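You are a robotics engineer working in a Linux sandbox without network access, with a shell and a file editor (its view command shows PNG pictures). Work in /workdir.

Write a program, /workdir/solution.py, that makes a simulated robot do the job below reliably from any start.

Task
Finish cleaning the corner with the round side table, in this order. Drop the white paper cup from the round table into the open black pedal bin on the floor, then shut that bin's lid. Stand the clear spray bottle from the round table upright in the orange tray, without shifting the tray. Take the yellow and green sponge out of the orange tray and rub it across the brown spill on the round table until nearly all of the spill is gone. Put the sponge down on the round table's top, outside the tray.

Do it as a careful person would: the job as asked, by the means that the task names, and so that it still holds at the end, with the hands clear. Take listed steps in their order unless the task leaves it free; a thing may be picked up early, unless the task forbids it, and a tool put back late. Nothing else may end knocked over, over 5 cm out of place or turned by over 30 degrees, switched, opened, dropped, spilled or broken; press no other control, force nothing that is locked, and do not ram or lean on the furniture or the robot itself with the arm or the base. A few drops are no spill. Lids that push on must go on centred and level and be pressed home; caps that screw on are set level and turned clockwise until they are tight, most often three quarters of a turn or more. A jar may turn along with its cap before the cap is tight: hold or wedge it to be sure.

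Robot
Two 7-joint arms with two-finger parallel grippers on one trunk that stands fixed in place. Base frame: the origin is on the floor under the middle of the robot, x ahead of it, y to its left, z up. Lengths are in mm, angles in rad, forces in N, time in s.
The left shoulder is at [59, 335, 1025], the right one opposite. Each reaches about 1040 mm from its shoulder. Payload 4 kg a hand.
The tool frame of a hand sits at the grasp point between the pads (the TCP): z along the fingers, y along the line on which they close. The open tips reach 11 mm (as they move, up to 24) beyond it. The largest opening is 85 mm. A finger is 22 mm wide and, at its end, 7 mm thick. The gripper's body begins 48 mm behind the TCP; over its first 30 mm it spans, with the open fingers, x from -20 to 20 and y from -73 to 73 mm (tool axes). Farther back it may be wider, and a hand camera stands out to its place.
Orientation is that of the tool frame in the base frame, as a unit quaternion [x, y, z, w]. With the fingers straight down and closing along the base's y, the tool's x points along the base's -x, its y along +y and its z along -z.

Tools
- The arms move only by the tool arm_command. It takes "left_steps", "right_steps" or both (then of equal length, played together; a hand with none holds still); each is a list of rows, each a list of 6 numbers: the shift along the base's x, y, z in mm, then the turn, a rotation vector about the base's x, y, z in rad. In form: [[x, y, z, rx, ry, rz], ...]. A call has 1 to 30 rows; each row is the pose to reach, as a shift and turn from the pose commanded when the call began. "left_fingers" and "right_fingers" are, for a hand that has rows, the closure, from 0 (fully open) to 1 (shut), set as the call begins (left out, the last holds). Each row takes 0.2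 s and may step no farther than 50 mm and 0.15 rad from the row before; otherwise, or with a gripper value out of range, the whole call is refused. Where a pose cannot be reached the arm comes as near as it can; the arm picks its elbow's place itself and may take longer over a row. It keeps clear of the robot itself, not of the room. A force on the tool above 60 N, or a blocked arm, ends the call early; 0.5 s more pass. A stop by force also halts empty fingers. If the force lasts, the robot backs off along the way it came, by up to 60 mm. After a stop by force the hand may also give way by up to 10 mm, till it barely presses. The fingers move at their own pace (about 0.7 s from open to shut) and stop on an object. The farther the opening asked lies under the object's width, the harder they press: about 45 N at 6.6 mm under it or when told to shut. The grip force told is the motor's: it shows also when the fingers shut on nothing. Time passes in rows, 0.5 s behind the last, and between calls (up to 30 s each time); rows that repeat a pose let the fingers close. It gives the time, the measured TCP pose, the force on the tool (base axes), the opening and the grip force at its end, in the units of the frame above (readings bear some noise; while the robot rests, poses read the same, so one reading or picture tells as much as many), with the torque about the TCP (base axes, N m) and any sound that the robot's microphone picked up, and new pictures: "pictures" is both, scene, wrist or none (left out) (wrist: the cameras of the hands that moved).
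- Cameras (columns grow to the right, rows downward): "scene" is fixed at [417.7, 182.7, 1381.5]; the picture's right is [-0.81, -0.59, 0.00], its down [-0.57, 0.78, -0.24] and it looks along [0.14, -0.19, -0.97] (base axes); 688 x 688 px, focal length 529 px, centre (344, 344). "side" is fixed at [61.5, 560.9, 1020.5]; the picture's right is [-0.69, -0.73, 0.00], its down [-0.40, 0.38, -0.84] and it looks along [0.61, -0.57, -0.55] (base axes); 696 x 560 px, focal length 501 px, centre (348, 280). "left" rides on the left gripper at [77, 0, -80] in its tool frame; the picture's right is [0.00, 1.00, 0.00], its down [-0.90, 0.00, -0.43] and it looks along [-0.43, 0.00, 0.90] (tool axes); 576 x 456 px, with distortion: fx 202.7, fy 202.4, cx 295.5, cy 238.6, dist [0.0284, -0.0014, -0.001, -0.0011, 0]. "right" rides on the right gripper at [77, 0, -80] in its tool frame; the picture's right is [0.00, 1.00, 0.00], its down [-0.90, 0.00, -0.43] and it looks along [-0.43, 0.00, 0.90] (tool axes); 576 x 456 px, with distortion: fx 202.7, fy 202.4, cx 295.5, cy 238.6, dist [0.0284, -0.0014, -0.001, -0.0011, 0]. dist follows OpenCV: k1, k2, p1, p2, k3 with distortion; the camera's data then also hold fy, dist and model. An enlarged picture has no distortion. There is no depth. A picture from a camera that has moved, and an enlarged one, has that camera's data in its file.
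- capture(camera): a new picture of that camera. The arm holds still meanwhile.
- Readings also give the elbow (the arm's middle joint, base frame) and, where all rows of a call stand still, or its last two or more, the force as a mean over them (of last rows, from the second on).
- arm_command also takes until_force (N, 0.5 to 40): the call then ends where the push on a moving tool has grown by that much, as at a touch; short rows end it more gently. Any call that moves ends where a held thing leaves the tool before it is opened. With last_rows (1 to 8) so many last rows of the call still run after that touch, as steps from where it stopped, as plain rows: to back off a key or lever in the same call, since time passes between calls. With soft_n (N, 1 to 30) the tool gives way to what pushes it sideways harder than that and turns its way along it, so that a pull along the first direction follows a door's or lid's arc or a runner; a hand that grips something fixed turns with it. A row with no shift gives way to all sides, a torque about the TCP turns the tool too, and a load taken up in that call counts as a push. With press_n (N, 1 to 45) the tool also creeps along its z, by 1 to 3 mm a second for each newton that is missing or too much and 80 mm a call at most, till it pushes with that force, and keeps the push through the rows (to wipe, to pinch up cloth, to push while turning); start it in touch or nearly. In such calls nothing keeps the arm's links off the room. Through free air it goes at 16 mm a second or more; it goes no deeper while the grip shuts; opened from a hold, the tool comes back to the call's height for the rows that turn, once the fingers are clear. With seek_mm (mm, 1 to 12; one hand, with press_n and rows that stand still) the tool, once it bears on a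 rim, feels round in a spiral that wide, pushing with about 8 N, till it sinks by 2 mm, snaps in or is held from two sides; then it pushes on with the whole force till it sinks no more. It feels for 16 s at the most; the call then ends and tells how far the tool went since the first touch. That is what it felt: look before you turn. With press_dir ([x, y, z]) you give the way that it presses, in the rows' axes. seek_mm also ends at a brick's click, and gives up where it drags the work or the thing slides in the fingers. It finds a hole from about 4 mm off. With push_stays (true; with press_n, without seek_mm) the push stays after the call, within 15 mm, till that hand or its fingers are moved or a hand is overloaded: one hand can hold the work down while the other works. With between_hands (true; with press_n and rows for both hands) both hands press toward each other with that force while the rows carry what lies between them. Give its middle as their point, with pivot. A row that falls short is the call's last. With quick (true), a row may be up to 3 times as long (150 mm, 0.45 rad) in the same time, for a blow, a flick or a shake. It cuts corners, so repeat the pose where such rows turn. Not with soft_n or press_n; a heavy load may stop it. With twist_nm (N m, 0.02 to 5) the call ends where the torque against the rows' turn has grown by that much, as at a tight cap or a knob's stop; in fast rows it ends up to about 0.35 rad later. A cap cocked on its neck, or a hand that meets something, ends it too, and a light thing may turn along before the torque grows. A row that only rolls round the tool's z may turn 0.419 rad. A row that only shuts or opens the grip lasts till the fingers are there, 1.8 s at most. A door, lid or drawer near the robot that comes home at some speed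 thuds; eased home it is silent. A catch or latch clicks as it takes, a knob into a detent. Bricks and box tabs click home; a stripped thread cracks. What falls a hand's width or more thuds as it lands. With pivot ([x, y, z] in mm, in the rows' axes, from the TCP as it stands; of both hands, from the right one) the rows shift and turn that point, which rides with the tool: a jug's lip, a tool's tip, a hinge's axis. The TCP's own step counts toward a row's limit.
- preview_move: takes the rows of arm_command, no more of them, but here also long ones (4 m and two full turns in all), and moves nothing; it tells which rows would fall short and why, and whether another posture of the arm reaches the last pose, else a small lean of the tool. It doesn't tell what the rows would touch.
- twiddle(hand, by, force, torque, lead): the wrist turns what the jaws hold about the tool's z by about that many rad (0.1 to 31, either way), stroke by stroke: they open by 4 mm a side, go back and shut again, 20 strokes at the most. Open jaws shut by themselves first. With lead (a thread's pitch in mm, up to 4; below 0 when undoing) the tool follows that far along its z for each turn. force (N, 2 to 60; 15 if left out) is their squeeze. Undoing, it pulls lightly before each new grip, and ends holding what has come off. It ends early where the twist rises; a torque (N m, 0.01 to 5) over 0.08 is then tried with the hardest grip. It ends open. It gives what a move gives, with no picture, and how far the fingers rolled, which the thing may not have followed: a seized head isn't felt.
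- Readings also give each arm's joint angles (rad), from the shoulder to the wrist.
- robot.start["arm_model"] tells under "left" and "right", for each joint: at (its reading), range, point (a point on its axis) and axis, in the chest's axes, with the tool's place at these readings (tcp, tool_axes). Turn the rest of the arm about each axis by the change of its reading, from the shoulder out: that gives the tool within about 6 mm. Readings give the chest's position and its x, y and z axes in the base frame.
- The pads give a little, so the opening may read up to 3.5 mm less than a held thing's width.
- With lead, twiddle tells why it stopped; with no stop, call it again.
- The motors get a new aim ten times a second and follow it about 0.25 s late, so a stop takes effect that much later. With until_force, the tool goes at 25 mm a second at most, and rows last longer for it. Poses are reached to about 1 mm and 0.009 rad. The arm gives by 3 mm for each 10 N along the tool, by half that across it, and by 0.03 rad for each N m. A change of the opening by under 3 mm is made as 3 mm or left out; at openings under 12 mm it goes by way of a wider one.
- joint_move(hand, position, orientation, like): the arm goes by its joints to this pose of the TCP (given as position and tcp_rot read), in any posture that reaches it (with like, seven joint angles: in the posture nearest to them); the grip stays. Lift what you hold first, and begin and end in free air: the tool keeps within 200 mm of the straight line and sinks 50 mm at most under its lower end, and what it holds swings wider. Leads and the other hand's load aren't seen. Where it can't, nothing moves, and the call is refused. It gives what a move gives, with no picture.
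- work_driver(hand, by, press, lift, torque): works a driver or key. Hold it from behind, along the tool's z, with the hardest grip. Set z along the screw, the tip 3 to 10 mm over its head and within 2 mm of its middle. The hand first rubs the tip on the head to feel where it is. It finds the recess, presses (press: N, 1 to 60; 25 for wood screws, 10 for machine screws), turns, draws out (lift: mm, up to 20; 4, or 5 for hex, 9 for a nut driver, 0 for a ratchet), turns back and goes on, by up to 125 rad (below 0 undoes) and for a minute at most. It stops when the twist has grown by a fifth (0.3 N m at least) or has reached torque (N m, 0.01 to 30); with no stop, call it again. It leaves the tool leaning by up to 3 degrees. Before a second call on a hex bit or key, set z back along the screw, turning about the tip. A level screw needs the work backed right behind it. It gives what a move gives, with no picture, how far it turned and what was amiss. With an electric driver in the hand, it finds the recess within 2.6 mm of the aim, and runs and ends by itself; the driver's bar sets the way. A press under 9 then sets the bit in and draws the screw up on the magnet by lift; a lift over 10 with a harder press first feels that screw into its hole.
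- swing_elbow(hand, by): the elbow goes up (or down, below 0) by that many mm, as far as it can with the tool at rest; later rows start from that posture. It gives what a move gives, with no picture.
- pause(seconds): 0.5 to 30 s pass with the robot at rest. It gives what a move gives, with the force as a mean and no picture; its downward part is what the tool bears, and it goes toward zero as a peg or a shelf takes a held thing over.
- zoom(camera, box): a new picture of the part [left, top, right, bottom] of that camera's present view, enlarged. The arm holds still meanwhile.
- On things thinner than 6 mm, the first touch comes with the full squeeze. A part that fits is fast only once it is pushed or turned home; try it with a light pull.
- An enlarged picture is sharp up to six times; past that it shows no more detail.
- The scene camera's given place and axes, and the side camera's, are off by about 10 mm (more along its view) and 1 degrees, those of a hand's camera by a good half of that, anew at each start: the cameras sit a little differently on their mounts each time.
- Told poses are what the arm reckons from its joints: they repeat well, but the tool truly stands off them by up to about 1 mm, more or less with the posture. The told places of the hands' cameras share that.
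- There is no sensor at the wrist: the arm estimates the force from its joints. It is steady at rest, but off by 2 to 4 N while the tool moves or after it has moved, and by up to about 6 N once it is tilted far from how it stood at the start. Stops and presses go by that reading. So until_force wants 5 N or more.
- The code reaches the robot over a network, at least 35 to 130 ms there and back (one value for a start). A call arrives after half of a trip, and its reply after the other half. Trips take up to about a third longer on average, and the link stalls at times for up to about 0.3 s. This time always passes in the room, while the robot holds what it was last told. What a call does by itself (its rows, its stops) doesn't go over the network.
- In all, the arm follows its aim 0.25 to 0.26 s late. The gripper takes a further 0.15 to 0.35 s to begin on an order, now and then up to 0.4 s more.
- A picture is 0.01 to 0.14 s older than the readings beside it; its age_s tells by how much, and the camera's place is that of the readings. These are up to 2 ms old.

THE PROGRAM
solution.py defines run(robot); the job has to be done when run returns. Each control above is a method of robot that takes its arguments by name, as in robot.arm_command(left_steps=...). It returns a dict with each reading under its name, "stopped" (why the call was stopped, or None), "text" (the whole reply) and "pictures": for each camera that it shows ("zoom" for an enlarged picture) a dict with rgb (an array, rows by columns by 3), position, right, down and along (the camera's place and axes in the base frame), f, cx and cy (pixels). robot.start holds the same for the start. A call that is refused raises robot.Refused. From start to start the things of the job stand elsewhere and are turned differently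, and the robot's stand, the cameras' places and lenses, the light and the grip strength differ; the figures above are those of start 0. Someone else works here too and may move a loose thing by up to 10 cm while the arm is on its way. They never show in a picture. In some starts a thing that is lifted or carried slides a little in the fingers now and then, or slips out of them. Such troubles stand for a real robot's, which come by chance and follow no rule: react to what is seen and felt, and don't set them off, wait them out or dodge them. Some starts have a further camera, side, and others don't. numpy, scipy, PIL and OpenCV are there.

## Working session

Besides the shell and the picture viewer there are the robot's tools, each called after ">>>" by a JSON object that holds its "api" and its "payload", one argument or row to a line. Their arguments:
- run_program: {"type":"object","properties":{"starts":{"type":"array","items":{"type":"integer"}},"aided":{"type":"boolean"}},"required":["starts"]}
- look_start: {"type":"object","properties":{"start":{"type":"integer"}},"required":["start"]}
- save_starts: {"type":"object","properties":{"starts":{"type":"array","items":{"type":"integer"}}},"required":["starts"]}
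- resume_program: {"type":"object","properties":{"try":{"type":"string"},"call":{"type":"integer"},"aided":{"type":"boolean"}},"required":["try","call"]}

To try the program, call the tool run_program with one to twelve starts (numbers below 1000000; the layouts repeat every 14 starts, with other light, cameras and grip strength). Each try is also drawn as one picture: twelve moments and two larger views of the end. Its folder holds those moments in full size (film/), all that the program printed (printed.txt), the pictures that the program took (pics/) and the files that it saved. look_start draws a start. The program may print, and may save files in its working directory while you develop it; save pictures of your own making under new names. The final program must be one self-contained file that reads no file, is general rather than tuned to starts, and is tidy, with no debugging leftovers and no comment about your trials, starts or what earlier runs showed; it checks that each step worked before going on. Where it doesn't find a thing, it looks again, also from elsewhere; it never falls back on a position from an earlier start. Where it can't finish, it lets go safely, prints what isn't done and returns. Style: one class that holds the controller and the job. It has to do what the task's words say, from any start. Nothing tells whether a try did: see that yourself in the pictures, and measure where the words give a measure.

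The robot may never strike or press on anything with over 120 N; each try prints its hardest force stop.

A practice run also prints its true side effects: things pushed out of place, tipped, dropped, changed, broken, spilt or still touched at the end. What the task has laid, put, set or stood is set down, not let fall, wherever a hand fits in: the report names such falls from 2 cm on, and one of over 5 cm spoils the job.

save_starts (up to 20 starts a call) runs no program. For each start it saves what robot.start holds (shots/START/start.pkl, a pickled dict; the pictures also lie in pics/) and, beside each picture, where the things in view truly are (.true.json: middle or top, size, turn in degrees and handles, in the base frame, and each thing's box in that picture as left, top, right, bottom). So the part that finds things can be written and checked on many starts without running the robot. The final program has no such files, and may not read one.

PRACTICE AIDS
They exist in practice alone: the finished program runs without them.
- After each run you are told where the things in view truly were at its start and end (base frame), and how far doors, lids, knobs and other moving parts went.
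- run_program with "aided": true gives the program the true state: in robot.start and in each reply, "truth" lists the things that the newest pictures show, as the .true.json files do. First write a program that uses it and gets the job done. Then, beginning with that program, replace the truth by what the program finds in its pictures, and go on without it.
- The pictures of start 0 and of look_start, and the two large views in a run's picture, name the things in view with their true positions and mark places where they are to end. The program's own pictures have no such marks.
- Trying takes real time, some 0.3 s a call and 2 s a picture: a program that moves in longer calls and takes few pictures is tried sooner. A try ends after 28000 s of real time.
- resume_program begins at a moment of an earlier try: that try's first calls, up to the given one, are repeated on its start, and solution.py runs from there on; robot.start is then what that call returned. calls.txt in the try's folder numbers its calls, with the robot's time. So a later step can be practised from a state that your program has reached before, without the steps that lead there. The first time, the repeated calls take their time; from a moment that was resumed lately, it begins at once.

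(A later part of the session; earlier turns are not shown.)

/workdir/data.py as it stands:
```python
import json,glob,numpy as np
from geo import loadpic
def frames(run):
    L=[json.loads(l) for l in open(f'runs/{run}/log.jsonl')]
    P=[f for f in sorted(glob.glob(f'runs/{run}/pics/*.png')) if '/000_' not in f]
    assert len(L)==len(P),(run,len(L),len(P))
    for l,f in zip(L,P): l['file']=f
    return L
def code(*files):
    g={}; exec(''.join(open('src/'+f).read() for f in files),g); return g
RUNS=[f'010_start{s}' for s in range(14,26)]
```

```bash
cd /workdir; cat src/15_see.py src/20_match.py src/22_things.py
```

```text
# ---------------------------------------------------------------- pictures

def make_view(picture, camera):
    """A picture without lens distortion, with its pinhole model and a mask of its usable pixels."""
    rgb = np.asarray(picture["rgb"], np.uint8)
    free = np.ones(rgb.shape[:2], np.uint8)
    f, centre = picture["f"], np.array([picture["cx"], picture["cy"]]) - 0.5
    if "dist" in picture:
        lens, pinhole = (np.array([[f, 0, centre[0]], [0, fy, centre[1]], [0, 0, 1]]) for fy in (picture["fy"], f))
        rgb, free = (cv2.undistort(image, lens, np.array(picture["dist"]), None, pinhole) for image in (rgb, free))
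    free = cv2.erode(free, np.ones((11, 11), np.uint8), borderValue=0)
    return {"camera": camera, "f": f, "centre": centre, "origin": np.array(picture["position"], float),
            "axes": np.array([picture["right"], picture["down"], picture["along"]], float).T,
            "rgb": cv2.GaussianBlur(rgb.astype(np.float32), (0, 0), 0.7), "free": free, "fields": {}}


def remounted(view, mount):
    """The view with its camera shifted (mm) and turned (degrees) along its own axes."""
    return dict(view, origin=view["origin"] + view["axes"] @ mount[:3], axes=view["axes"] @ turn(mount[3:], 1))


def project(view, points):
    local = (points - view["origin"]) @ view["axes"]
    return view["centre"] + view["f"] * local[..., :2] / np.maximum(local[..., 2:], 1.0)


def on_level(view, pixels, z):
    """Where the rays through the pixels meet a level plane."""
    rays = np.c_[(pixels - view["centre"]) / view["f"], np.ones(len(pixels))] @ view["axes"].T
    return view["origin"] + rays * (z - view["origin"][2]) / np.minimum(rays[:, 2:], -1e-3)


def sample(image, pixels):
    """The image's values at an array of pixel positions; 0 outside of it."""
    flat = pixels.reshape(-1, 2).astype(np.float32)
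    grid = np.pad(flat, ((0, -len(flat) % 512), (0, 0))).reshape(-1, 512, 2)
    values = cv2.remap(image.astype(np.float32, copy=False), grid, None, cv2.INTER_LINEAR)
    return values.reshape(-1, *image.shape[2:])[:len(flat)].reshape(pixels.shape[:-1] + image.shape[2:])


def blank_out(view, spheres):
    """Take what the spheres hide out of the view's usable pixels."""
    rows, columns = np.mgrid[0:view["free"].shape[0]:4, 0:view["free"].shape[1]:4]
    rays = np.dstack([(columns - view["centre"][0]) / view["f"], (rows - view["centre"][1]) / view["f"], np.ones(rows.shape)])
    rays /= np.linalg.norm(rays, axis=-1, keepdims=True)
    local = (spheres[:, :3] - view["origin"]) @ view["axes"]
    grazing = np.sqrt(np.maximum((local ** 2).sum(axis=1) - spheres[:, 3] ** 2, 0))
    hidden = ((rays @ local.T > grazing) & (grazing > 0)).any(axis=-1).astype(np.uint8)
    hidden = cv2.resize(cv2.dilate(hidden, np.ones((3, 3), np.uint8)), view["free"].shape[::-1])
    view["free"] = view["free"] * (1 - hidden)


def without_specks(mask, size):
    return cv2.morphologyEx(mask.astype(np.uint8), cv2.MORPH_OPEN, np.ones((size, size), np.uint8)) > 0


def outline(view, mask):
    """Usable pixels on the border of the largest patch of a mask."""
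    doubled = cv2.resize(without_specks(mask, 3).astype(np.uint8), None, fx=2, fy=2, interpolation=cv2.INTER_NEAREST)
    contours = cv2.findContours(doubled, cv2.RETR_EXTERNAL, cv2.CHAIN_APPROX_NONE)[0]
    if not contours:
        return np.zeros((0, 2))
    pixels = max(contours, key=cv2.contourArea)[:, 0] / 2 - 0.25
    pixels = pixels[::len(pixels) // 300 + 1]
    return pixels[sample(view["free"], pixels) > 0.9]


def tray_outline(view):
    red, green, blue = view["rgb"].transpose(2, 0, 1)
    glow = np.where(red > 1.6 * blue, red - 1.3 * green, 0)
    return outline(view, glow > max(0.45 * np.percentile(glow, 99.3), 18))


def sponge_outline(view):
    red, green, blue = cv2.GaussianBlur(view["rgb"], (0, 0), 1.0).transpose(2, 0, 1)
    return outline(view, (green > 1.2 * red + 2) & (green > 1.1 * blue + 1) & (view["free"] > 0))


def block_misfit(view, pixels, centre, yaw, half, slices):
    """How far outside of a block's silhouette each pixel lies, in mm."""
    return np.min([oblong_gap(on_level(view, pixels, centre[2] + h), centre, yaw, half - inset, rounding)
                   for h, inset, rounding in slices], axis=0)


def fit_block(view, pixels, z, half, slices):
    """The (centre, yaw) of the block with this outline, or None if it is another shape or too little of it."""
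    if len(pixels) < 40:
        return None
    points = on_level(view, pixels, z + slices[0][0])
    (x, y), _, angle = cv2.minAreaRect(points[:, :2].astype(np.float32))
    fits = [least_squares(lambda p: block_misfit(view, pixels, np.r_[p[:2], z], p[2], half, slices),
                          [x, y, yaw], loss="cauchy", f_scale=1.5) for yaw in (angle, angle + 90)]
    fit = min(fits, key=lambda fit: fit.cost)
    centre = np.r_[fit.x[:2], z]
    close = abs(fit.fun) < 3 + 1.5 * np.linalg.norm(centre - view["origin"]) / view["f"]
    sectors = np.unique(np.arctan2(*(points[close] - centre).T[:2]) // (np.pi / 8))
    return (centre, wrap(fit.x[2], 180)) if len(sectors) >= 9 and close.mean() > 0.5 else None


def inlay_outline(view, table):
    """Pixels where the table's pale inlay meets its brown border."""
    radii = INLAY_RADIUS + np.arange(-28.0, 29.0)
    spokes = np.array([heading(az) for az in range(0, 360, 2)])
    pixels = project(view, table + spokes[:, None] * radii[:, None])
    rgb = sample(view["rgb"], pixels) + 8
    fall = np.log(rgb[:, :-4, 1:].sum(-1) / rgb[:, 4:, 1:].sum(-1))
    rows, at = np.arange(len(spokes)), np.clip(fall.argmax(axis=1) + 2, 6, len(radii) - 7)
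    inner, outer = rgb[rows, at - 6], rgb[rows, at + 6]
    good = (outer[:, 0] / outer[:, 2] > 1.3 * inner[:, 0] / inner[:, 2]) & (inner[:, 0] < 1.25 * inner[:, 1])
    good &= (outer[:, 0] < 0.8 * inner[:, 0]) & (sample(view["free"], pixels[rows, at]) > 0.9)
    step = rgb[..., 1][rows[:, None], at[:, None] + np.arange(-5, 6)]
    middle = at - 5.5 + np.clip((step - step[:, -1:]) / np.maximum(step[:, :1] - step[:, -1:], 1), 0, 1).sum(axis=1)
    return project(view, table + spokes * (radii[0] + middle)[:, None])[good]


# ---------------------------------------------------------------- matching shapes to pictures

def edge_field(view):
    """Edge strength and direction as doubled-angle vectors, sharp and then ever more spread out."""
    if "edges" not in view["fields"]:
        tone = np.log(view["rgb"] + 12)
        gx, gy = cv2.Scharr(tone, -1, 1, 0) / 32, cv2.Scharr(tone, -1, 0, 1) / 32
        field = cv2.GaussianBlur(np.dstack([(gx * gx - gy * gy).sum(-1), 2 * (gx * gy).sum(-1)]), (0, 0), 0.7)
        size = np.linalg.norm(field, axis=-1, keepdims=True)
        floor = 0.0008 + 4 * np.median(size[view["free"] > 0])
        field *= view["free"][..., None] / (size + floor)
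        levels = [field] + [cv2.GaussianBlur(field, (0, 0), blur) * gain for blur, gain in ((2, 1.3), (4, 2), (8, 3))]
        view["fields"]["edges"] = np.hstack(levels)
    return view["fields"]["edges"]


def edge_match(view, lines, spread):
    """How well each row of lines, given as (rows, lines, points, 3), lies on edges; spread is the slack in mm."""
    pixels = project(view, lines)
    middles, spans = (pixels[:, :, 1:] + pixels[:, :, :-1]) / 2, np.diff(pixels, axis=2)
    depth = np.maximum((lines[:, :1, :1] - view["origin"]) @ view["axes"][:, 2], 30)
    level = np.clip(np.round(np.log2(view["f"] * spread / depth)), 0, 3)
    usable = sample(view["free"], middles)
    middles[..., 0] += level * view["free"].shape[1]
    field = sample(edge_field(view), middles)
    dx, dy = spans[..., 0], spans[..., 1]
    match = (field[..., 0] * (dy * dy - dx * dx) - 2 * field[..., 1] * dx * dy) / (dx * dx + dy * dy + 1e-6)
    return (usable * np.minimum(match, 1)).mean(axis=(1, 2)) / (0.25 + 0.75 * usable.mean(axis=(1, 2)))


def square_to(axes):
    """Two unit vectors square to each axis and to each other."""
    first = np.cross(axes, [0.31, 0.83, 0.05])
    first /= np.linalg.norm(first, axis=-1, keepdims=True)
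    return first, np.cross(axes, first)


def ring(feet, axes, height, radius, count=32):
    """For each foot and axis, one closed line round the axis."""
    first, second = square_to(axes)
    a = np.linspace(0, 2 * np.pi, count + 1)[:, None]
    spokes = np.cos(a) * first[..., None, :] + np.sin(a) * second[..., None, :]
    return ((feet + height * axes)[:, None] + radius * spokes)[:, None]


def disc_outline(view, middles, normals, back, front, count):
    """The line that bounds a thick disc in the view; back and front are (height, radius) of its two rims."""
    low, high = (ring(middles, normals, *rim, count) for rim in (back, front))
    rim_in_sight = ((low - middles[:, None, None]) * (view["origin"] - low)).sum(axis=-1, keepdims=True) > 0
    front_in_sight = ((view["origin"] - middles) * normals).sum(axis=-1) > 0
    return np.where(rim_in_sight == front_in_sight[:, None, None, None], low, high)


def facing(view, feet, axes):
    """The camera's height along each axis, its distance from it, and the directions to it and aside."""
    offset = view["origin"] - feet
    height = (offset * axes).sum(axis=-1, keepdims=True)
    distance = np.linalg.norm(offset - height * axes, axis=-1, keepdims=True) + 1e-6
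    toward = (offset - height * axes) / distance
    return height, distance, toward, np.cross(axes, toward)


def flanks(view, feet, axes, low, high, count):
    """The two lines that bound a cone in the view; low and high are (height, radius)."""
    height, distance, toward, aside = facing(view, feet, axes)
    cosine = np.clip((low[1] + (height - low[0]) * (high[1] - low[1]) / (high[0] - low[0])) / distance, -1, 1)
    spokes = np.stack([cosine * toward + side * np.sqrt(1 - cosine ** 2) * aside for side in (-1, 1)], axis=1)
    heights, radii = np.linspace(low, high, count + 1).T[..., None]
    return feet[:, None, None] + heights * axes[..., None, None, :] + radii * spokes[:, :, None]


def near_arc(view, feet, axes, height, radius, count):
    """The part of a ring that faces the camera."""
    _, _, toward, aside = facing(view, feet, axes)
    a = np.linspace(-1.2, 1.2, count + 1)[:, None]
    return ((feet + height * axes)[:, None] + radius * (np.cos(a) * toward[:, None] + np.sin(a) * aside[:, None]))[:, None]


def share(view, points, colour):
    """For each row of points, the part of those in sight that have a colour."""
    pixels = project(view, points).reshape(len(points), -1, 2)
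    usable = sample(view["free"], pixels)
    return (colour(*np.moveaxis(sample(view["rgb"], pixels) + 4, -1, 0)) * usable).sum(axis=1) / (usable.sum(axis=1) + 0.3)


def grid(*ranges):
    return np.stack(np.meshgrid(*ranges, indexing="ij"), axis=-1).reshape(-1, len(ranges)).astype(float)


def spots(centre, radius, step):
    """Grid points within a circle, as (x, y)."""
    offsets = grid(*[np.arange(-radius, radius + 1, step)] * 2)
    return centre[:2] + offsets[np.linalg.norm(offsets, axis=1) <= radius]


def level_map(half, step):
    """The points of a level square round the origin, and the shape of the picture that they make."""
    steps = np.arange(-half, half, step)
    return grid(steps, steps, [0]), (len(steps), len(steps))


def best_match(score, guesses, steps):
    """The (score, parameters) of the best guess, after the most promising few are refined on ever finer grids."""
    steps = np.array(steps, float)
    values = np.concatenate([score(part, 0.6 * steps[0]) for part in np.array_split(guesses, len(guesses) // 2000 + 1)])
    seeds = []
    for _ in range(12):
        seeds.append(guesses[np.argmax(values)])
        values[(abs(guesses - seeds[-1]) < 2.5 * steps).all(axis=1)] = -np.inf
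    offsets = grid(*[(0, -1, 1)] * len(steps)) * steps
    for scale in (0.6, 0.45, 0.3, 0.2, 0.15, 0.1, 0.06):
        trials = np.array(seeds)[:, None] + scale * offsets
        values = score(trials.reshape(-1, len(steps)), 0.6 * scale * steps[0]).reshape(len(seeds), -1)
        seeds = trials[np.arange(len(seeds)), values.argmax(axis=1)]
    return values.max(), seeds[values.max(axis=1).argmax()]


def is_tan(red, green, blue):
    return (red > 1.05 * green) & (red < 1.7 * green) & (blue < 0.85 * green)


def is_brown(red, green, blue):
    return (red > 1.25 * green) & (red > 1.5 * blue) & (red < 3 * green)


def is_pale(red, green, blue):
    return (green > 55) & (abs(red - green) < 0.2 * green) & (abs(blue - green) < 0.16 * green)


def is_black(red, green, blue):
    return np.maximum(red, green) < 30


def table_match(view, places, spread):
    """The top's brown border."""
    tops = np.c_[places, np.full(len(places), TABLE_HEIGHT)]
    edges = sum(edge_match(view, ring(tops, UP, 0, radius, 64), spread) for radius in (INLAY_RADIUS, TABLE_RADIUS))
    return (edges + share(view, ring(tops, UP, 0, (INLAY_RADIUS + TABLE_RADIUS) / 2, 64), is_brown)) / 3


def desk_match(view, lines, spread, table):
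    """The desk top's front edge; lines are rows of (distance from the table's middle, direction)."""
    away = heading(lines[:, 1])
    middles = np.r_[table[:2], DESK_HEIGHT] + lines[:, :1] * away
    points = middles[:, None] + np.linspace(-280, 280, 29)[:, None] * np.cross(UP, away)[:, None]
    return edge_match(view, points[:, None], spread)


def mouth_match(view, places, spread):
    """The bin's black, round top."""
    mouths = np.c_[places, np.full(len(places), BIN_HEIGHT)]
    inside = np.concatenate([ring(mouths, UP, 0, radius, 12) for radius in (60, 115)], axis=1)
    return 0.6 * edge_match(view, ring(mouths, UP, 0, BIN_RADIUS - 4, 48), spread) + 0.4 * share(view, inside, is_black)


def lid_match(view, bins, spread):
    """The raised black lid; bins are rows of (x, y, direction of the hinge, lid angle)."""
    hinges, along, normals = lid_frame(np.c_[bins[:, :2], np.full(len(bins), BIN_HEIGHT)], bins[:, 2], bins[:, 3:])
    middles = hinges + HINGE_OUT * along
    inside = np.concatenate([ring(middles, normals, 8, radius, 12) for radius in (60, 115)], axis=1)
    border = disc_outline(view, middles, normals, (1.5, BIN_RADIUS), (14.5, BIN_RADIUS - 3.3), 48)
    return 0.6 * edge_match(view, border, spread) + 0.4 * share(view, inside, is_black)


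def bin_match(view, bins, spread):
    return (mouth_match(view, bins[:, :2], spread) + lid_match(view, bins, spread)) / 2


def cup_match(view, feet, axes, spread):
    """The round rim and the tan inside."""
    rim = edge_match(view, ring(feet, axes, CUP_HEIGHT - 1, CUP_RADIUS - 1), spread)
    return 0.7 * rim + 0.3 * share(view, ring(feet, axes, CUP_HEIGHT - 1, CUP_RADIUS - 7, 16), is_tan)


def bottle_match(view, feet, axes, spread):
    """The body's flanks and foot, the liquid's level, the collar and the pale head; flanks that run on count against it."""
    body, radius = ((4, BOTTLE_RADIUS), (108, BOTTLE_RADIUS)), BOTTLE_RADIUS
    parts = [(0.28, flanks(view, feet, axes, *body, 12)), (0.14, near_arc(view, feet, axes, 1, radius - 1, 8)),
             (0.12, ring(feet, axes, 87, radius - 1.5, 16)), (0.1, flanks(view, feet, axes, (131, 15), (147, 15), 3)),
             (0.08, near_arc(view, feet, axes, 131, 15, 8)), (0.08, near_arc(view, feet, axes, 147, 14.5, 8))]
    edges = sum(weight * edge_match(view, lines, spread) for weight, lines in parts)
    running_on = edge_match(view, flanks(view, feet, axes, (-70, radius), (-25, radius), 4), spread)
    head = feet[:, None] + np.arange(135.0, 175, 6)[:, None] * axes[..., None, :]
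    return edges - 0.1 * np.maximum(running_on, 0) + 0.2 * share(view, head, is_pale)


def together(match, views, *known):
    """A score that is the mean of a match over several views."""
    return lambda guesses, spread: np.mean([match(view, guesses, spread, *known) for view in views], axis=0)
```

```bash
cd /workdir; cat src/35_find.py; cat an.py; cat lg.sh; ls runs | tail -20; ls runs/015_start100; cat mock.py
```

```text
    # ------------------------------------------------------------ looking

    def picture(self, hand, around):
        """A hand camera's picture, or else the overhead one's, enlarged round a point if one is given."""
        if hand or around is None:
            return self.robot.capture(camera=hand or "scene")["pictures"][hand or "scene"]
        whole = make_view(self.robot.start["pictures"]["scene"], "scene")
        half = 330 * whole["f"] / ((around - whole["origin"]) @ whole["axes"][:, 2])
        size = np.array(whole["free"].shape[::-1])
        middle = np.clip(project(whole, around + 40 * UP), 0, size)
        box = np.clip([middle - half, middle + half], 0, size).astype(int).ravel().tolist()
        return self.robot.zoom(camera="scene", box=box)["pictures"]["zoom"]

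    def look(self, hand=None, around=None):
        """A new view, with the hands and what they hold masked out."""
        camera = hand or "scene"
        view = remounted(make_view(self.picture(hand, around), camera), self.mounts[camera])
        for arm in self.arms:
            (position, axes), spheres = self.pose(arm), self.body(arm)
            blank_out(view, np.c_[position + spheres[:, :3] @ axes.T, spheres[:, 3] + 2])
        return view

    def lookouts(self, hand, target):
        """Two poses from which a hand's camera looks down on a point."""
        sides = np.array([-25, 25] if hand == "left" else [25, -25])
        return [(target - 300 * heading(az) + 310 * UP, hand_axes(az, 32)) for az in self.radial(hand, target) + sides]

    def seek(self, find, target=None):
        """Look for a thing from overhead and, failing that, from the free hands in several places."""
        if find():
            return True
        for hand in self.arms:
            if self.load[hand] is None:
                poses = self.lookouts(hand, self.table if target is None else target)
                found = any(self.travel(hand, pose) and find(hand) for pose in poses)
                self.rest(hand)
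                if found:
                    return True
        return find()

    # ------------------------------------------------------------ the furniture

    def find_table(self, hand=None):
        """A first estimate of the tray and of the table round it."""
        view = self.look(hand)
        tray = fit_block(view, tray_outline(view), TABLE_HEIGHT, TRAY_HALF, TRAY_SLICES)
        if tray is None:
            return False
        score, place = best_match(together(table_match, [view]), spots(tray[0], 230, 12), (12, 12))
        if score > 0.25:
            self.tray, self.table = tray, np.r_[place, TABLE_HEIGHT]
        return score > 0.25

    def calibrate(self, views):
        """Fit table, tray and camera mounts so that all views agree; False if they don't."""
        sights = []
        for view in views:
            place = best_match(together(table_match, [view]), spots(self.table, 60, 12), (12, 12))[1]
            sights.append((view, tray_outline(view)[::3], inlay_outline(view, np.r_[place, TABLE_HEIGHT])[::2]))
        errors = np.array(list(MOUNT_ERRORS.values()))

        def unpack(x):
            return (np.r_[x[:2], TABLE_HEIGHT], (np.r_[x[2:4], TABLE_HEIGHT], x[4]),
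                    dict(zip(MOUNT_ERRORS, x[5:].reshape(errors.shape) * errors)))

        def misfits(x):
            table, tray, mounts = unpack(x)
            parts = []
            for told, tray_pixels, inlay_pixels in sights:
                view = remounted(told, mounts[told["camera"]])
                parts += [block_misfit(view, tray_pixels, *tray, TRAY_HALF, TRAY_SLICES),
                          np.linalg.norm(on_level(view, inlay_pixels, TABLE_HEIGHT) - table, axis=1) - INLAY_RADIUS]
            return np.concatenate(parts)

        def residuals(x):
            mm = misfits(x)
            return np.r_[np.sign(mm) * np.sqrt(np.log1p(mm ** 2 / 4.5)), x[5:]]

        first = np.r_[self.table[:2], self.tray[0][:2], self.tray[1], np.zeros(errors.size)]
        fit = least_squares(residuals, first, x_scale=np.r_[[10] * 4, 2, np.ones(errors.size)])
        self.table, self.tray, self.mounts = unpack(fit.x)
        return np.mean(abs(misfits(fit.x)) < 4) > 0.85

    def survey(self):
        """Look at the table from overhead and from both hands; find the furniture and the cameras' mounts."""
        self.mounts = {camera: np.zeros(6) for camera in MOUNT_ERRORS}
        self.desk = self.bin = self.cup = self.bottle = self.sponge = None
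        if not self.seek(self.find_table, np.array([REACH[1], 0.0, TABLE_HEIGHT])):
            return False
        views = [self.look(around=self.table), self.look()]
        for hand in self.arms:
            views += [self.look(hand) for pose in self.lookouts(hand, self.table) if self.travel(hand, pose)]
            self.rest(hand)
        if not self.calibrate(views):
            return False
        views = [remounted(view, self.mounts[view["camera"]]) for view in views]
        lines = grid(np.arange(-200, 400, 8), np.arange(-100, 101, 2))
        score, (distance, az) = best_match(together(desk_match, views, self.table), lines, (8, 2))
        if score > 0.3:
            self.desk = (np.r_[self.table[:2], DESK_HEIGHT] + distance * heading(az), heading(az))
        if not (self.place_bin(views[1:]) or self.seek(self.find_bin, self.table / 2 + 260 * UP)):
            return False
        self.cup, self.bottle, self.sponge = (next(filter(None, map(locate, views)), None)
                                              for locate in (self.cup_in, self.bottle_in, self.sponge_in))
        return True

    def place_bin(self, views):
        """Find the bin and its lid; a lid that was up and is no longer there counts as shut."""
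        known = self.bin is not None
        guesses = spots(self.bin[0], 140, 14) if known else spots(self.table, 900, 14)
        score, (x, y) = best_match(together(mouth_match, views), guesses, (14, 14))
        if score < 0.62:
            return False
        directions = self.bin[1] + np.arange(-24, 25, 4) if known else np.arange(0, 360, 4)
        guesses = grid([x], [y], directions, np.arange(82, 111, 4))
        found = best_match(together(bin_match, views), guesses, (10, 10, 4, 4))[1]
        if together(lid_match, views)(found[None], 1.0)[0] > 0.62:
            self.bin = (np.r_[found[:2], BIN_HEIGHT], found[2], found[3])
        elif known and views[0]["camera"] == "scene":
            self.bin = (self.bin[0], self.bin[1], 0.0)
        else:
            return False
        return True

    def find_bin(self, hand=None):
        return self.place_bin([self.look(hand)])

    def place_tray(self, view):
        """Whether the view shows the tray; its place is fitted anew if it has moved."""
        pixels = tray_outline(view)
        misfit = block_misfit(view, pixels, *self.tray, TRAY_HALF, TRAY_SLICES)
        if np.sum(abs(misfit) < 6) > 20 and np.mean(misfit > 6) < 0.1:
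            return True
        found = fit_block(view, pixels, TABLE_HEIGHT, TRAY_HALF, TRAY_SLICES)
        self.tray = found or self.tray
        return found is not None

    def find_tray(self, hand=None):
        return self.place_tray(self.look(hand, self.table))

    # ------------------------------------------------------------ the loose things

    def support(self, places):
        """The points of the table's top, or of the tray's floor, at these places."""
        return np.c_[places, TABLE_HEIGHT + TRAY_FLOOR * (oblong_gap(places, *self.tray, TRAY_HALF) < 0)]

    def standing(self, view, match, last, least):
        """The (foot, axis) of an upright thing anywhere on the table, with a bias to where it last was."""
        def score(places, spread):
            stayed = last is not None and np.linalg.norm(places - last[0][:2], axis=1) < 15
            return match(view, self.support(places), UP, spread) + 0.13 * stayed

        value, place = best_match(score, spots(self.table, TABLE_RADIUS, 6), (6, 6))
        return (self.support(place[None])[0], UP) if value > least else None

    def cup_in(self, view):
        return self.standing(view, cup_match, self.cup, 0.82)

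    def bottle_in(self, view):
        return self.standing(view, bottle_match, self.bottle, 0.65)

    def sponge_in(self, view):
        middle = TABLE_HEIGHT + TRAY_FLOOR / 2 + SPONGE_HALF[2]
        found = fit_block(view, sponge_outline(view), middle, SPONGE_HALF[:2], SPONGE_SLICES)
        return found and (self.support(found[0][None, :2])[0] + SPONGE_HALF[2] * UP, found[1])

    def find_loose(self, wanted, hand):
        """Look for one loose thing, and note on the way if another known one has been moved."""
        view = self.look(hand, self.table)
        self.place_tray(view)
        seen = False
        for name, locate in (("cup", self.cup_in), ("bottle", self.bottle_in), ("sponge", self.sponge_in)):
            last = getattr(self, name)
            found = locate(view) if name == wanted or last is not None else None
            if found is not None and (name == wanted or np.linalg.norm(found[0] - last[0]) > 25):
                setattr(self, name, found)
                seen |= name == wanted
        return seen

    def find_cup(self, hand=None):
        return self.find_loose("cup", hand)

    def find_bottle(self, hand=None):
        return self.find_loose("bottle", hand)

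    def find_sponge(self, hand=None):
        return self.find_loose("sponge", hand)

    def cup_in_bin(self, hand=None):
        """Whether a patch of paper shows through the bin's mouth."""
        view = self.look(hand, self.bin[0])
        offsets, shape = level_map(96, 3)
        pixels = project(view, self.bin[0] + offsets)
        red, green, blue = sample(view["rgb"], pixels).T
        inside = (np.linalg.norm(offsets, axis=1) < 96) & (sample(view["free"], pixels) > 0.9)
        paper = inside & ((red > 75) | (is_tan(red, green, blue) & (red > 35)))
        return without_specks(paper.reshape(shape), 5).sum() > 40

    def find_spill(self, hand=None):
        """Note where the spill lies; what of it was left before and can't be seen now stays noted."""
        view = self.look(hand, self.table)
        offsets, shape = level_map(INLAY_RADIUS, 2.5)
        pixels = project(view, self.table + offsets)
        red, green, blue = sample(view["rgb"], pixels).T + 2
        seen = (np.linalg.norm(offsets, axis=1) < INLAY_RADIUS - 4) & (sample(view["free"], pixels) > 0.9)
        seen &= (red > 0.85 * green) & (red < 1.4 * green) & (green > 15)
        if seen.sum() < 2000:
            return False
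        yellow = np.log(green / blue)
        stained = without_specks((seen & (yellow > np.percentile(yellow[seen], 30) + 0.21)).reshape(shape), 3)
        if self.spill is None:
            count, labels, stats, _ = cv2.connectedComponentsWithStats(stained.astype(np.uint8))
            if count < 2 or stats[1:, cv2.CC_STAT_AREA].max() < 300:
                return False
            stained = labels == 1 + np.argmax(stats[1:, cv2.CC_STAT_AREA])
            self.spill = self.remains = self.table + offsets[stained.ravel()]
        else:
            points = self.table + offsets
            near = KDTree(self.spill).query(points, distance_upper_bound=15)[0] < 15
            was_left = KDTree(self.remains).query(points, distance_upper_bound=1)[0] < 1
            self.remains = points[(stained.ravel() & near) | (was_left & ~seen)]
        return True
"""anomalies of the runs with a prefix + sheet of spill before/after and end"""
import sys,glob,re,json,numpy as np
from data import frames
from geo import loadpic
import tdet
ims=[]
for d in sorted(glob.glob(f'runs/{sys.argv[1]}_start*')):
    run=d.split('/')[1]; out=[]; last={}
    for l in open(d+'/dev.txt'):
        w=l.split()
        if l.startswith('STEP') and 'True' not in l: out.append('FAIL:'+w[1])
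        elif l.startswith('TRAVEL') and 'held thing' not in l: out.append('travel:'+w[2]+(' force' if 'force' in l else ''))
        elif l.startswith('   '):
            if w[2]!='True': out.append('miss:'+w[0]+'/'+w[1])
            elif w[0]=='find_spill': out.append('spill'+''.join(w[3:]))
            elif w[0] in('find_cup','find_bottle','find_sponge','find_tray','find_bin'):
                p=np.array([float(x) for x in re.findall(r'-?\d+\.\d',l)[:2]])
                if w[0] in last and np.linalg.norm(p-last[w[0]])>12: out.append(f'MOVED:{w[0][5:]} {np.linalg.norm(p-last[w[0]]):.0f}')
                last[w[0]]=p
        elif l[0] in 'lr':
            if 'grip/let_go' in l: last={k:v for k,v in last.items() if k in('find_tray','find_bin')}
            if 'held thing left' in l: out.append(f'slip@{w[1]}(w{re.search(r" w ([0-9.]+ [0-9.]+)",l).group(1)})')
            elif 'stopped' in l and not w[3].startswith('lower'): out.append(f'stop@{w[1]}:{w[3]}')
            if 'heard' in l and 'let_go/bin_the_cup' not in l and 'ease_lid' not in l: out.append(f'heard@{w[1]}:{w[3]}')
            if re.search('fall short|fell short|could not',l): out.append(f'short@{w[1]}:{w[3]}')
            F=np.array(eval(re.search(r' F (\[.*?\])',l).group(1)))
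            if np.linalg.norm(F)>14: out.append(f'F{np.linalg.norm(F):.0f}@{w[1]}:{w[3].split("/")[0]}')
    print(run[4:],'; '.join(out))
    try:
        F=frames(run); L=[l for l in F if l['who'][0]=='find_spill']
        for l in (L[0],L[-1],F[-1]): ims.append(loadpic(l['file'])['rgb'][:456 if l['cam']!='scene' else None])
    except Exception as e: print('  no sheet',e)
tdet.sheet(ims,9 if len(ims)>12 else 6,210 if len(ims)>12 else 310)
#!/bin/bash
# lg.sh run [from-pattern] [n]: short log
sed -E 's/ \[[-0-9., ]{30,}\] F/ F/' runs/$1/dev.txt | awk -v p="${2:-.}" 'f||$0~p{f=1;print}' | head -${3:-80} | cut -c1-210
013_start28
013_start30
013_start36
013_start39
014_start28
014_start30
014_start36
014_start39
015_start100
015_start101
015_start102
015_start103
015_start104
015_start105
015_start106
015_start107
015_start108
015_start109
015_start110
015_start111
calls.txt
dev.txt
film
film.png
log.jsonl
pics
printed.txt
solution.py
"""kinematic stand-in for the robot, to find planner dead ends offline"""
import sys,pickle,copy,os,time,numpy as np
from scipy.spatial.transform import Rotation as Rot
from exp_lib import fk
from summ import truth
class Refused(Exception): pass
class Mock:
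    Refused=Refused
    def __init__(s,start,moves={}):
        d=pickle.load(open(f'/workdir/shots/{start}/start.pkl','rb')); s.M=d['arm_model']; s.q={h:np.array(d[h+'_joint angles']) for h in s.M}
        cwd=os.getcwd(); os.chdir('/workdir'); s.T=truth(0); o=np.array(truth(start)['spot']['top'])-s.T['spot']['top']; cup=truth(start)['used paper cup']; os.chdir(cwd)
        for t in s.T.values():
            for k in ('centre','top','corners'):
                if k in t: t[k]=(np.array(t[k])+o).tolist()
        s.T['used paper cup']=cup; s.T['floor bin lid']['now']=98.
        for n,m in moves.items():
            for k in ('centre','top','corners'):
                if k in s.T[n]: s.T[n][k]=(np.array(s.T[n][k])+m).tolist()
        s.w={h:85. for h in s.M}; s.f={h:0. for h in s.M}; s.held={}; s.t=0; s.d=d; s.start=s.out(); s.start.update({k:d[k] for k in('arm_model','chest position','pictures')}); s.trace=[]
    def out(s,stop=None):
        o={'stopped':stop,'text':stop or '','clock':round(s.t,1),'truth':copy.deepcopy(list(s.T.values()))}
        for h in s.M:
            x,R,pts,_=fk(s.M[h],s.q[h]); o.update({h+'_position':x.tolist(),h+'_tcp_rot':Rot.from_matrix(R).as_quat().tolist(),h+'_grip_width':s.w[h],h+'_grasp_force':s.f[h],h+'_joint angles':s.q[h].tolist(),h+'_elbow':pts[3].tolist(),h+'_wrist_force':0})
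        return o
    def ik(s,h,q,p,R,n=6):
        m=s.M[h]; lo=np.array(m['range'])
        for i in range(n):
            x,A,pts,ax=fk(m,q); e=np.r_[(p-x)/300,Rot.from_matrix(R@A.T).as_rotvec()]
            if np.linalg.norm(e)<2e-3: break
            J=np.vstack([np.cross(ax,x-pts).T/300,ax.T]); d=J.T@np.linalg.solve(J@J.T+1e-3*np.eye(6),e)
            at=((q+d<lo[:,0])|(q+d>lo[:,1]))
            if at.any(): J=J*~at; d=J.T@np.linalg.solve(J@J.T+1e-3*np.eye(6),e)
            q=np.clip(q+d*min(1,.3/max(abs(d).max(),1e-9)),lo[:,0],lo[:,1])
        return q,np.linalg.norm(e)*300
    def play(s,h,rows,rec=False):
        q=s.q[h]; x,R,_,_=fk(s.M[h],q); last=np.zeros(6)
        for r in np.array(rows):
            A=Rot.from_rotvec(last[3:]); w=(Rot.from_rotvec(r[3:])*A.inv()).as_rotvec(); n=int(max(np.linalg.norm(r[:3]-last[:3])/45,np.linalg.norm(w)/.14))+1
            for t in np.arange(1,n+1)/n: q,e=s.ik(h,q,x+last[:3]+t*(r[:3]-last[:3]),(Rot.from_rotvec(w*t)*A).as_matrix()@R,12)
            last=r
            if rec: s.trace.append((h,q))
            if e>4: return q,'fall short'
        return q,None
    def preview_move(s,**k):
        h='left' if 'left_steps' in k else 'right'; return {'text':s.play(h,k[h+'_steps'])[1] or 'ok'}
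    def arm_command(s,**k):
        h='left' if 'left_steps' in k else 'right'; rows=np.array(k[h+'_steps']); assert len(rows)<=30
        st=np.diff(np.vstack([np.zeros(6),rows]),axis=0); assert np.linalg.norm(st[:,:3],axis=1).max()<=50
        x=fk(s.M[h],s.q[h])[0]; stop=None; s.t+=.5+.2*len(rows)
        if k.get('until_force',99)<7 and rows[-1][2]<-5:
            rows=rows*(max(-rows[-1][2]-(20 if s.w[h]<1 else 15 if h in s.held and s.held[h][0]=='spray bottle' else 6),1)/-rows[-1][2]); stop='force'
        if h+'_fingers' in k:
            s.w[h]=85*(1-k[h+'_fingers']); s.f[h]=0
            for n,wd in (('used paper cup',62),('spray bottle',43),('sponge',60)):
                if s.w[h]<wd and np.linalg.norm(x-s.T[n]['centre'])<35 and h not in s.held: s.held[h]=(n,x,fk(s.M[h],s.q[h])[1])
            if h in s.held:
                s.f[h]=5
                if s.w[h]>70:
                    n,x0,R0=s.held.pop(h); D=fk(s.M[h],s.q[h])[1]@R0.T; s.f[h]=0
                    for kk in('centre','corners'):
                        if kk in s.T[n]: s.T[n][kk]=((np.array(s.T[n][kk])-x0)@D.T+x).tolist()
        if s.w[h]==60 or abs(s.w[h]-60)<.1:
            if x[2]<420: s.T['floor bin lid']['now']=0.
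        s.q[h],e=s.play(h,rows,True); return s.out(e or stop)
    def joint_move(s,hand,position,orientation,like):
        s.q[hand]=s.ik(hand,np.array(like,float),np.array(position),Rot.from_quat(orientation).as_matrix(),60)[0]; s.t+=8; return s.out()
    def capture(s,**k): return s.out()
    def zoom(s,**k): return s.out()
    def pause(s,**k): return s.out()
if __name__=='__main__':
    os.makedirs('/tmp/m',exist_ok=True); code=open('/workdir/solution.py').read(); os.chdir('/tmp/m')
    for st in map(int,sys.argv[1:]):
        open('dev.txt','w'); g={}; exec(code,g); t=time.time(); r=Mock(st); g['run'](r); L=open('dev.txt').read().split('\n')
        print(st,'cpu',round(time.time()-t),'t',round(r.t),[l[:90] for l in L if 'FAILED' in l or 'False' in l or 'short' in l])
```

```bash
cd /workdir; cat runs/015_start100/printed.txt; ls runs/015_start100/pics | head -40; cat runs/015_start100/calls.txt | head -80 | cut -c1-200
```

```text
Not done: dropping the cup into the bin
000_left.json
000_left.png
000_right.json
000_right.png
000_scene.json
000_scene.png
000_side.json
000_side.png
007_scene.json
007_scene.png
010_left.json
010_left.png
014_zoom.json
014_zoom.png
015_scene.json
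015_scene.png
018_left.json
018_left.png
022_left.json
022_left.png
028_right.json
028_right.png
031_right.json
031_right.png
036_zoom.json
036_zoom.png
040_right.json
040_right.png
042_right.json
042_right.png
045_right.json
045_right.png
047_right.json
047_right.png
061_zoom.json
061_zoom.png
065_left.json
065_left.png
083_right.json
083_right.png
1 2.8 s arm_command
2 10.9 s joint_move
3 13.3 s arm_command
4 20.1 s joint_move
5 20.2 s capture
6 20.4 s preview_move
7 22.8 s arm_command
8 22.9 s capture
9 23.1 s preview_move
10 25.9 s arm_command
11 26.0 s zoom
12 26.1 s capture
13 26.3 s preview_move
14 29.6 s arm_command
15 29.7 s capture
16 29.9 s preview_move
17 32.2 s arm_command
18 32.3 s capture
19 32.5 s preview_move
20 36.3 s arm_command
21 36.5 s preview_move
22 38.8 s arm_command
23 38.9 s capture
24 39.0 s preview_move
25 41.9 s arm_command
26 42.0 s capture
27 42.1 s preview_move
28 45.3 s arm_command
29 48.1 s joint_move
30 49.9 s zoom
31 50.3 s preview_move
32 54.8 s arm_command
33 54.8 s capture
34 58.0 s arm_command
35 58.1 s capture
36 60.3 s arm_command
37 60.3 s capture
38 62.5 s arm_command
39 62.6 s capture
40 65.2 s arm_command
41 67.3 s pause
42 68.2 s arm_command
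43 78.7 s preview_move
44 79.5 s arm_command
45 80.9 s arm_command
46 82.1 s arm_command
47 83.8 s arm_command
48 84.0 s preview_move
49 87.6 s arm_command
50 87.7 s zoom
51 87.9 s preview_move
52 90.7 s arm_command
53 90.8 s capture
54 91.0 s preview_move
55 91.0 s preview_move
56 91.1 s preview_move
57 91.2 s preview_move
58 91.3 s preview_move
59 91.3 s preview_move
60 91.4 s preview_move
61 91.5 s preview_move
62 91.6 s preview_move
63 91.7 s preview_move
64 91.8 s preview_move
65 91.8 s preview_move
66 92.4 s preview_move
67 95.2 s arm_command
68 95.4 s preview_move
69 98.7 s arm_command
70 98.8 s capture
71 99.0 s preview_move
72 101.3 s arm_command
73 101.4 s capture
74 101.6 s preview_move
75 106.6 s arm_command
76 106.6 s zoom
77 106.8 s zoom
78 107.1 s preview_move
79 111.4 s arm_command
80 111.5 s capture
```

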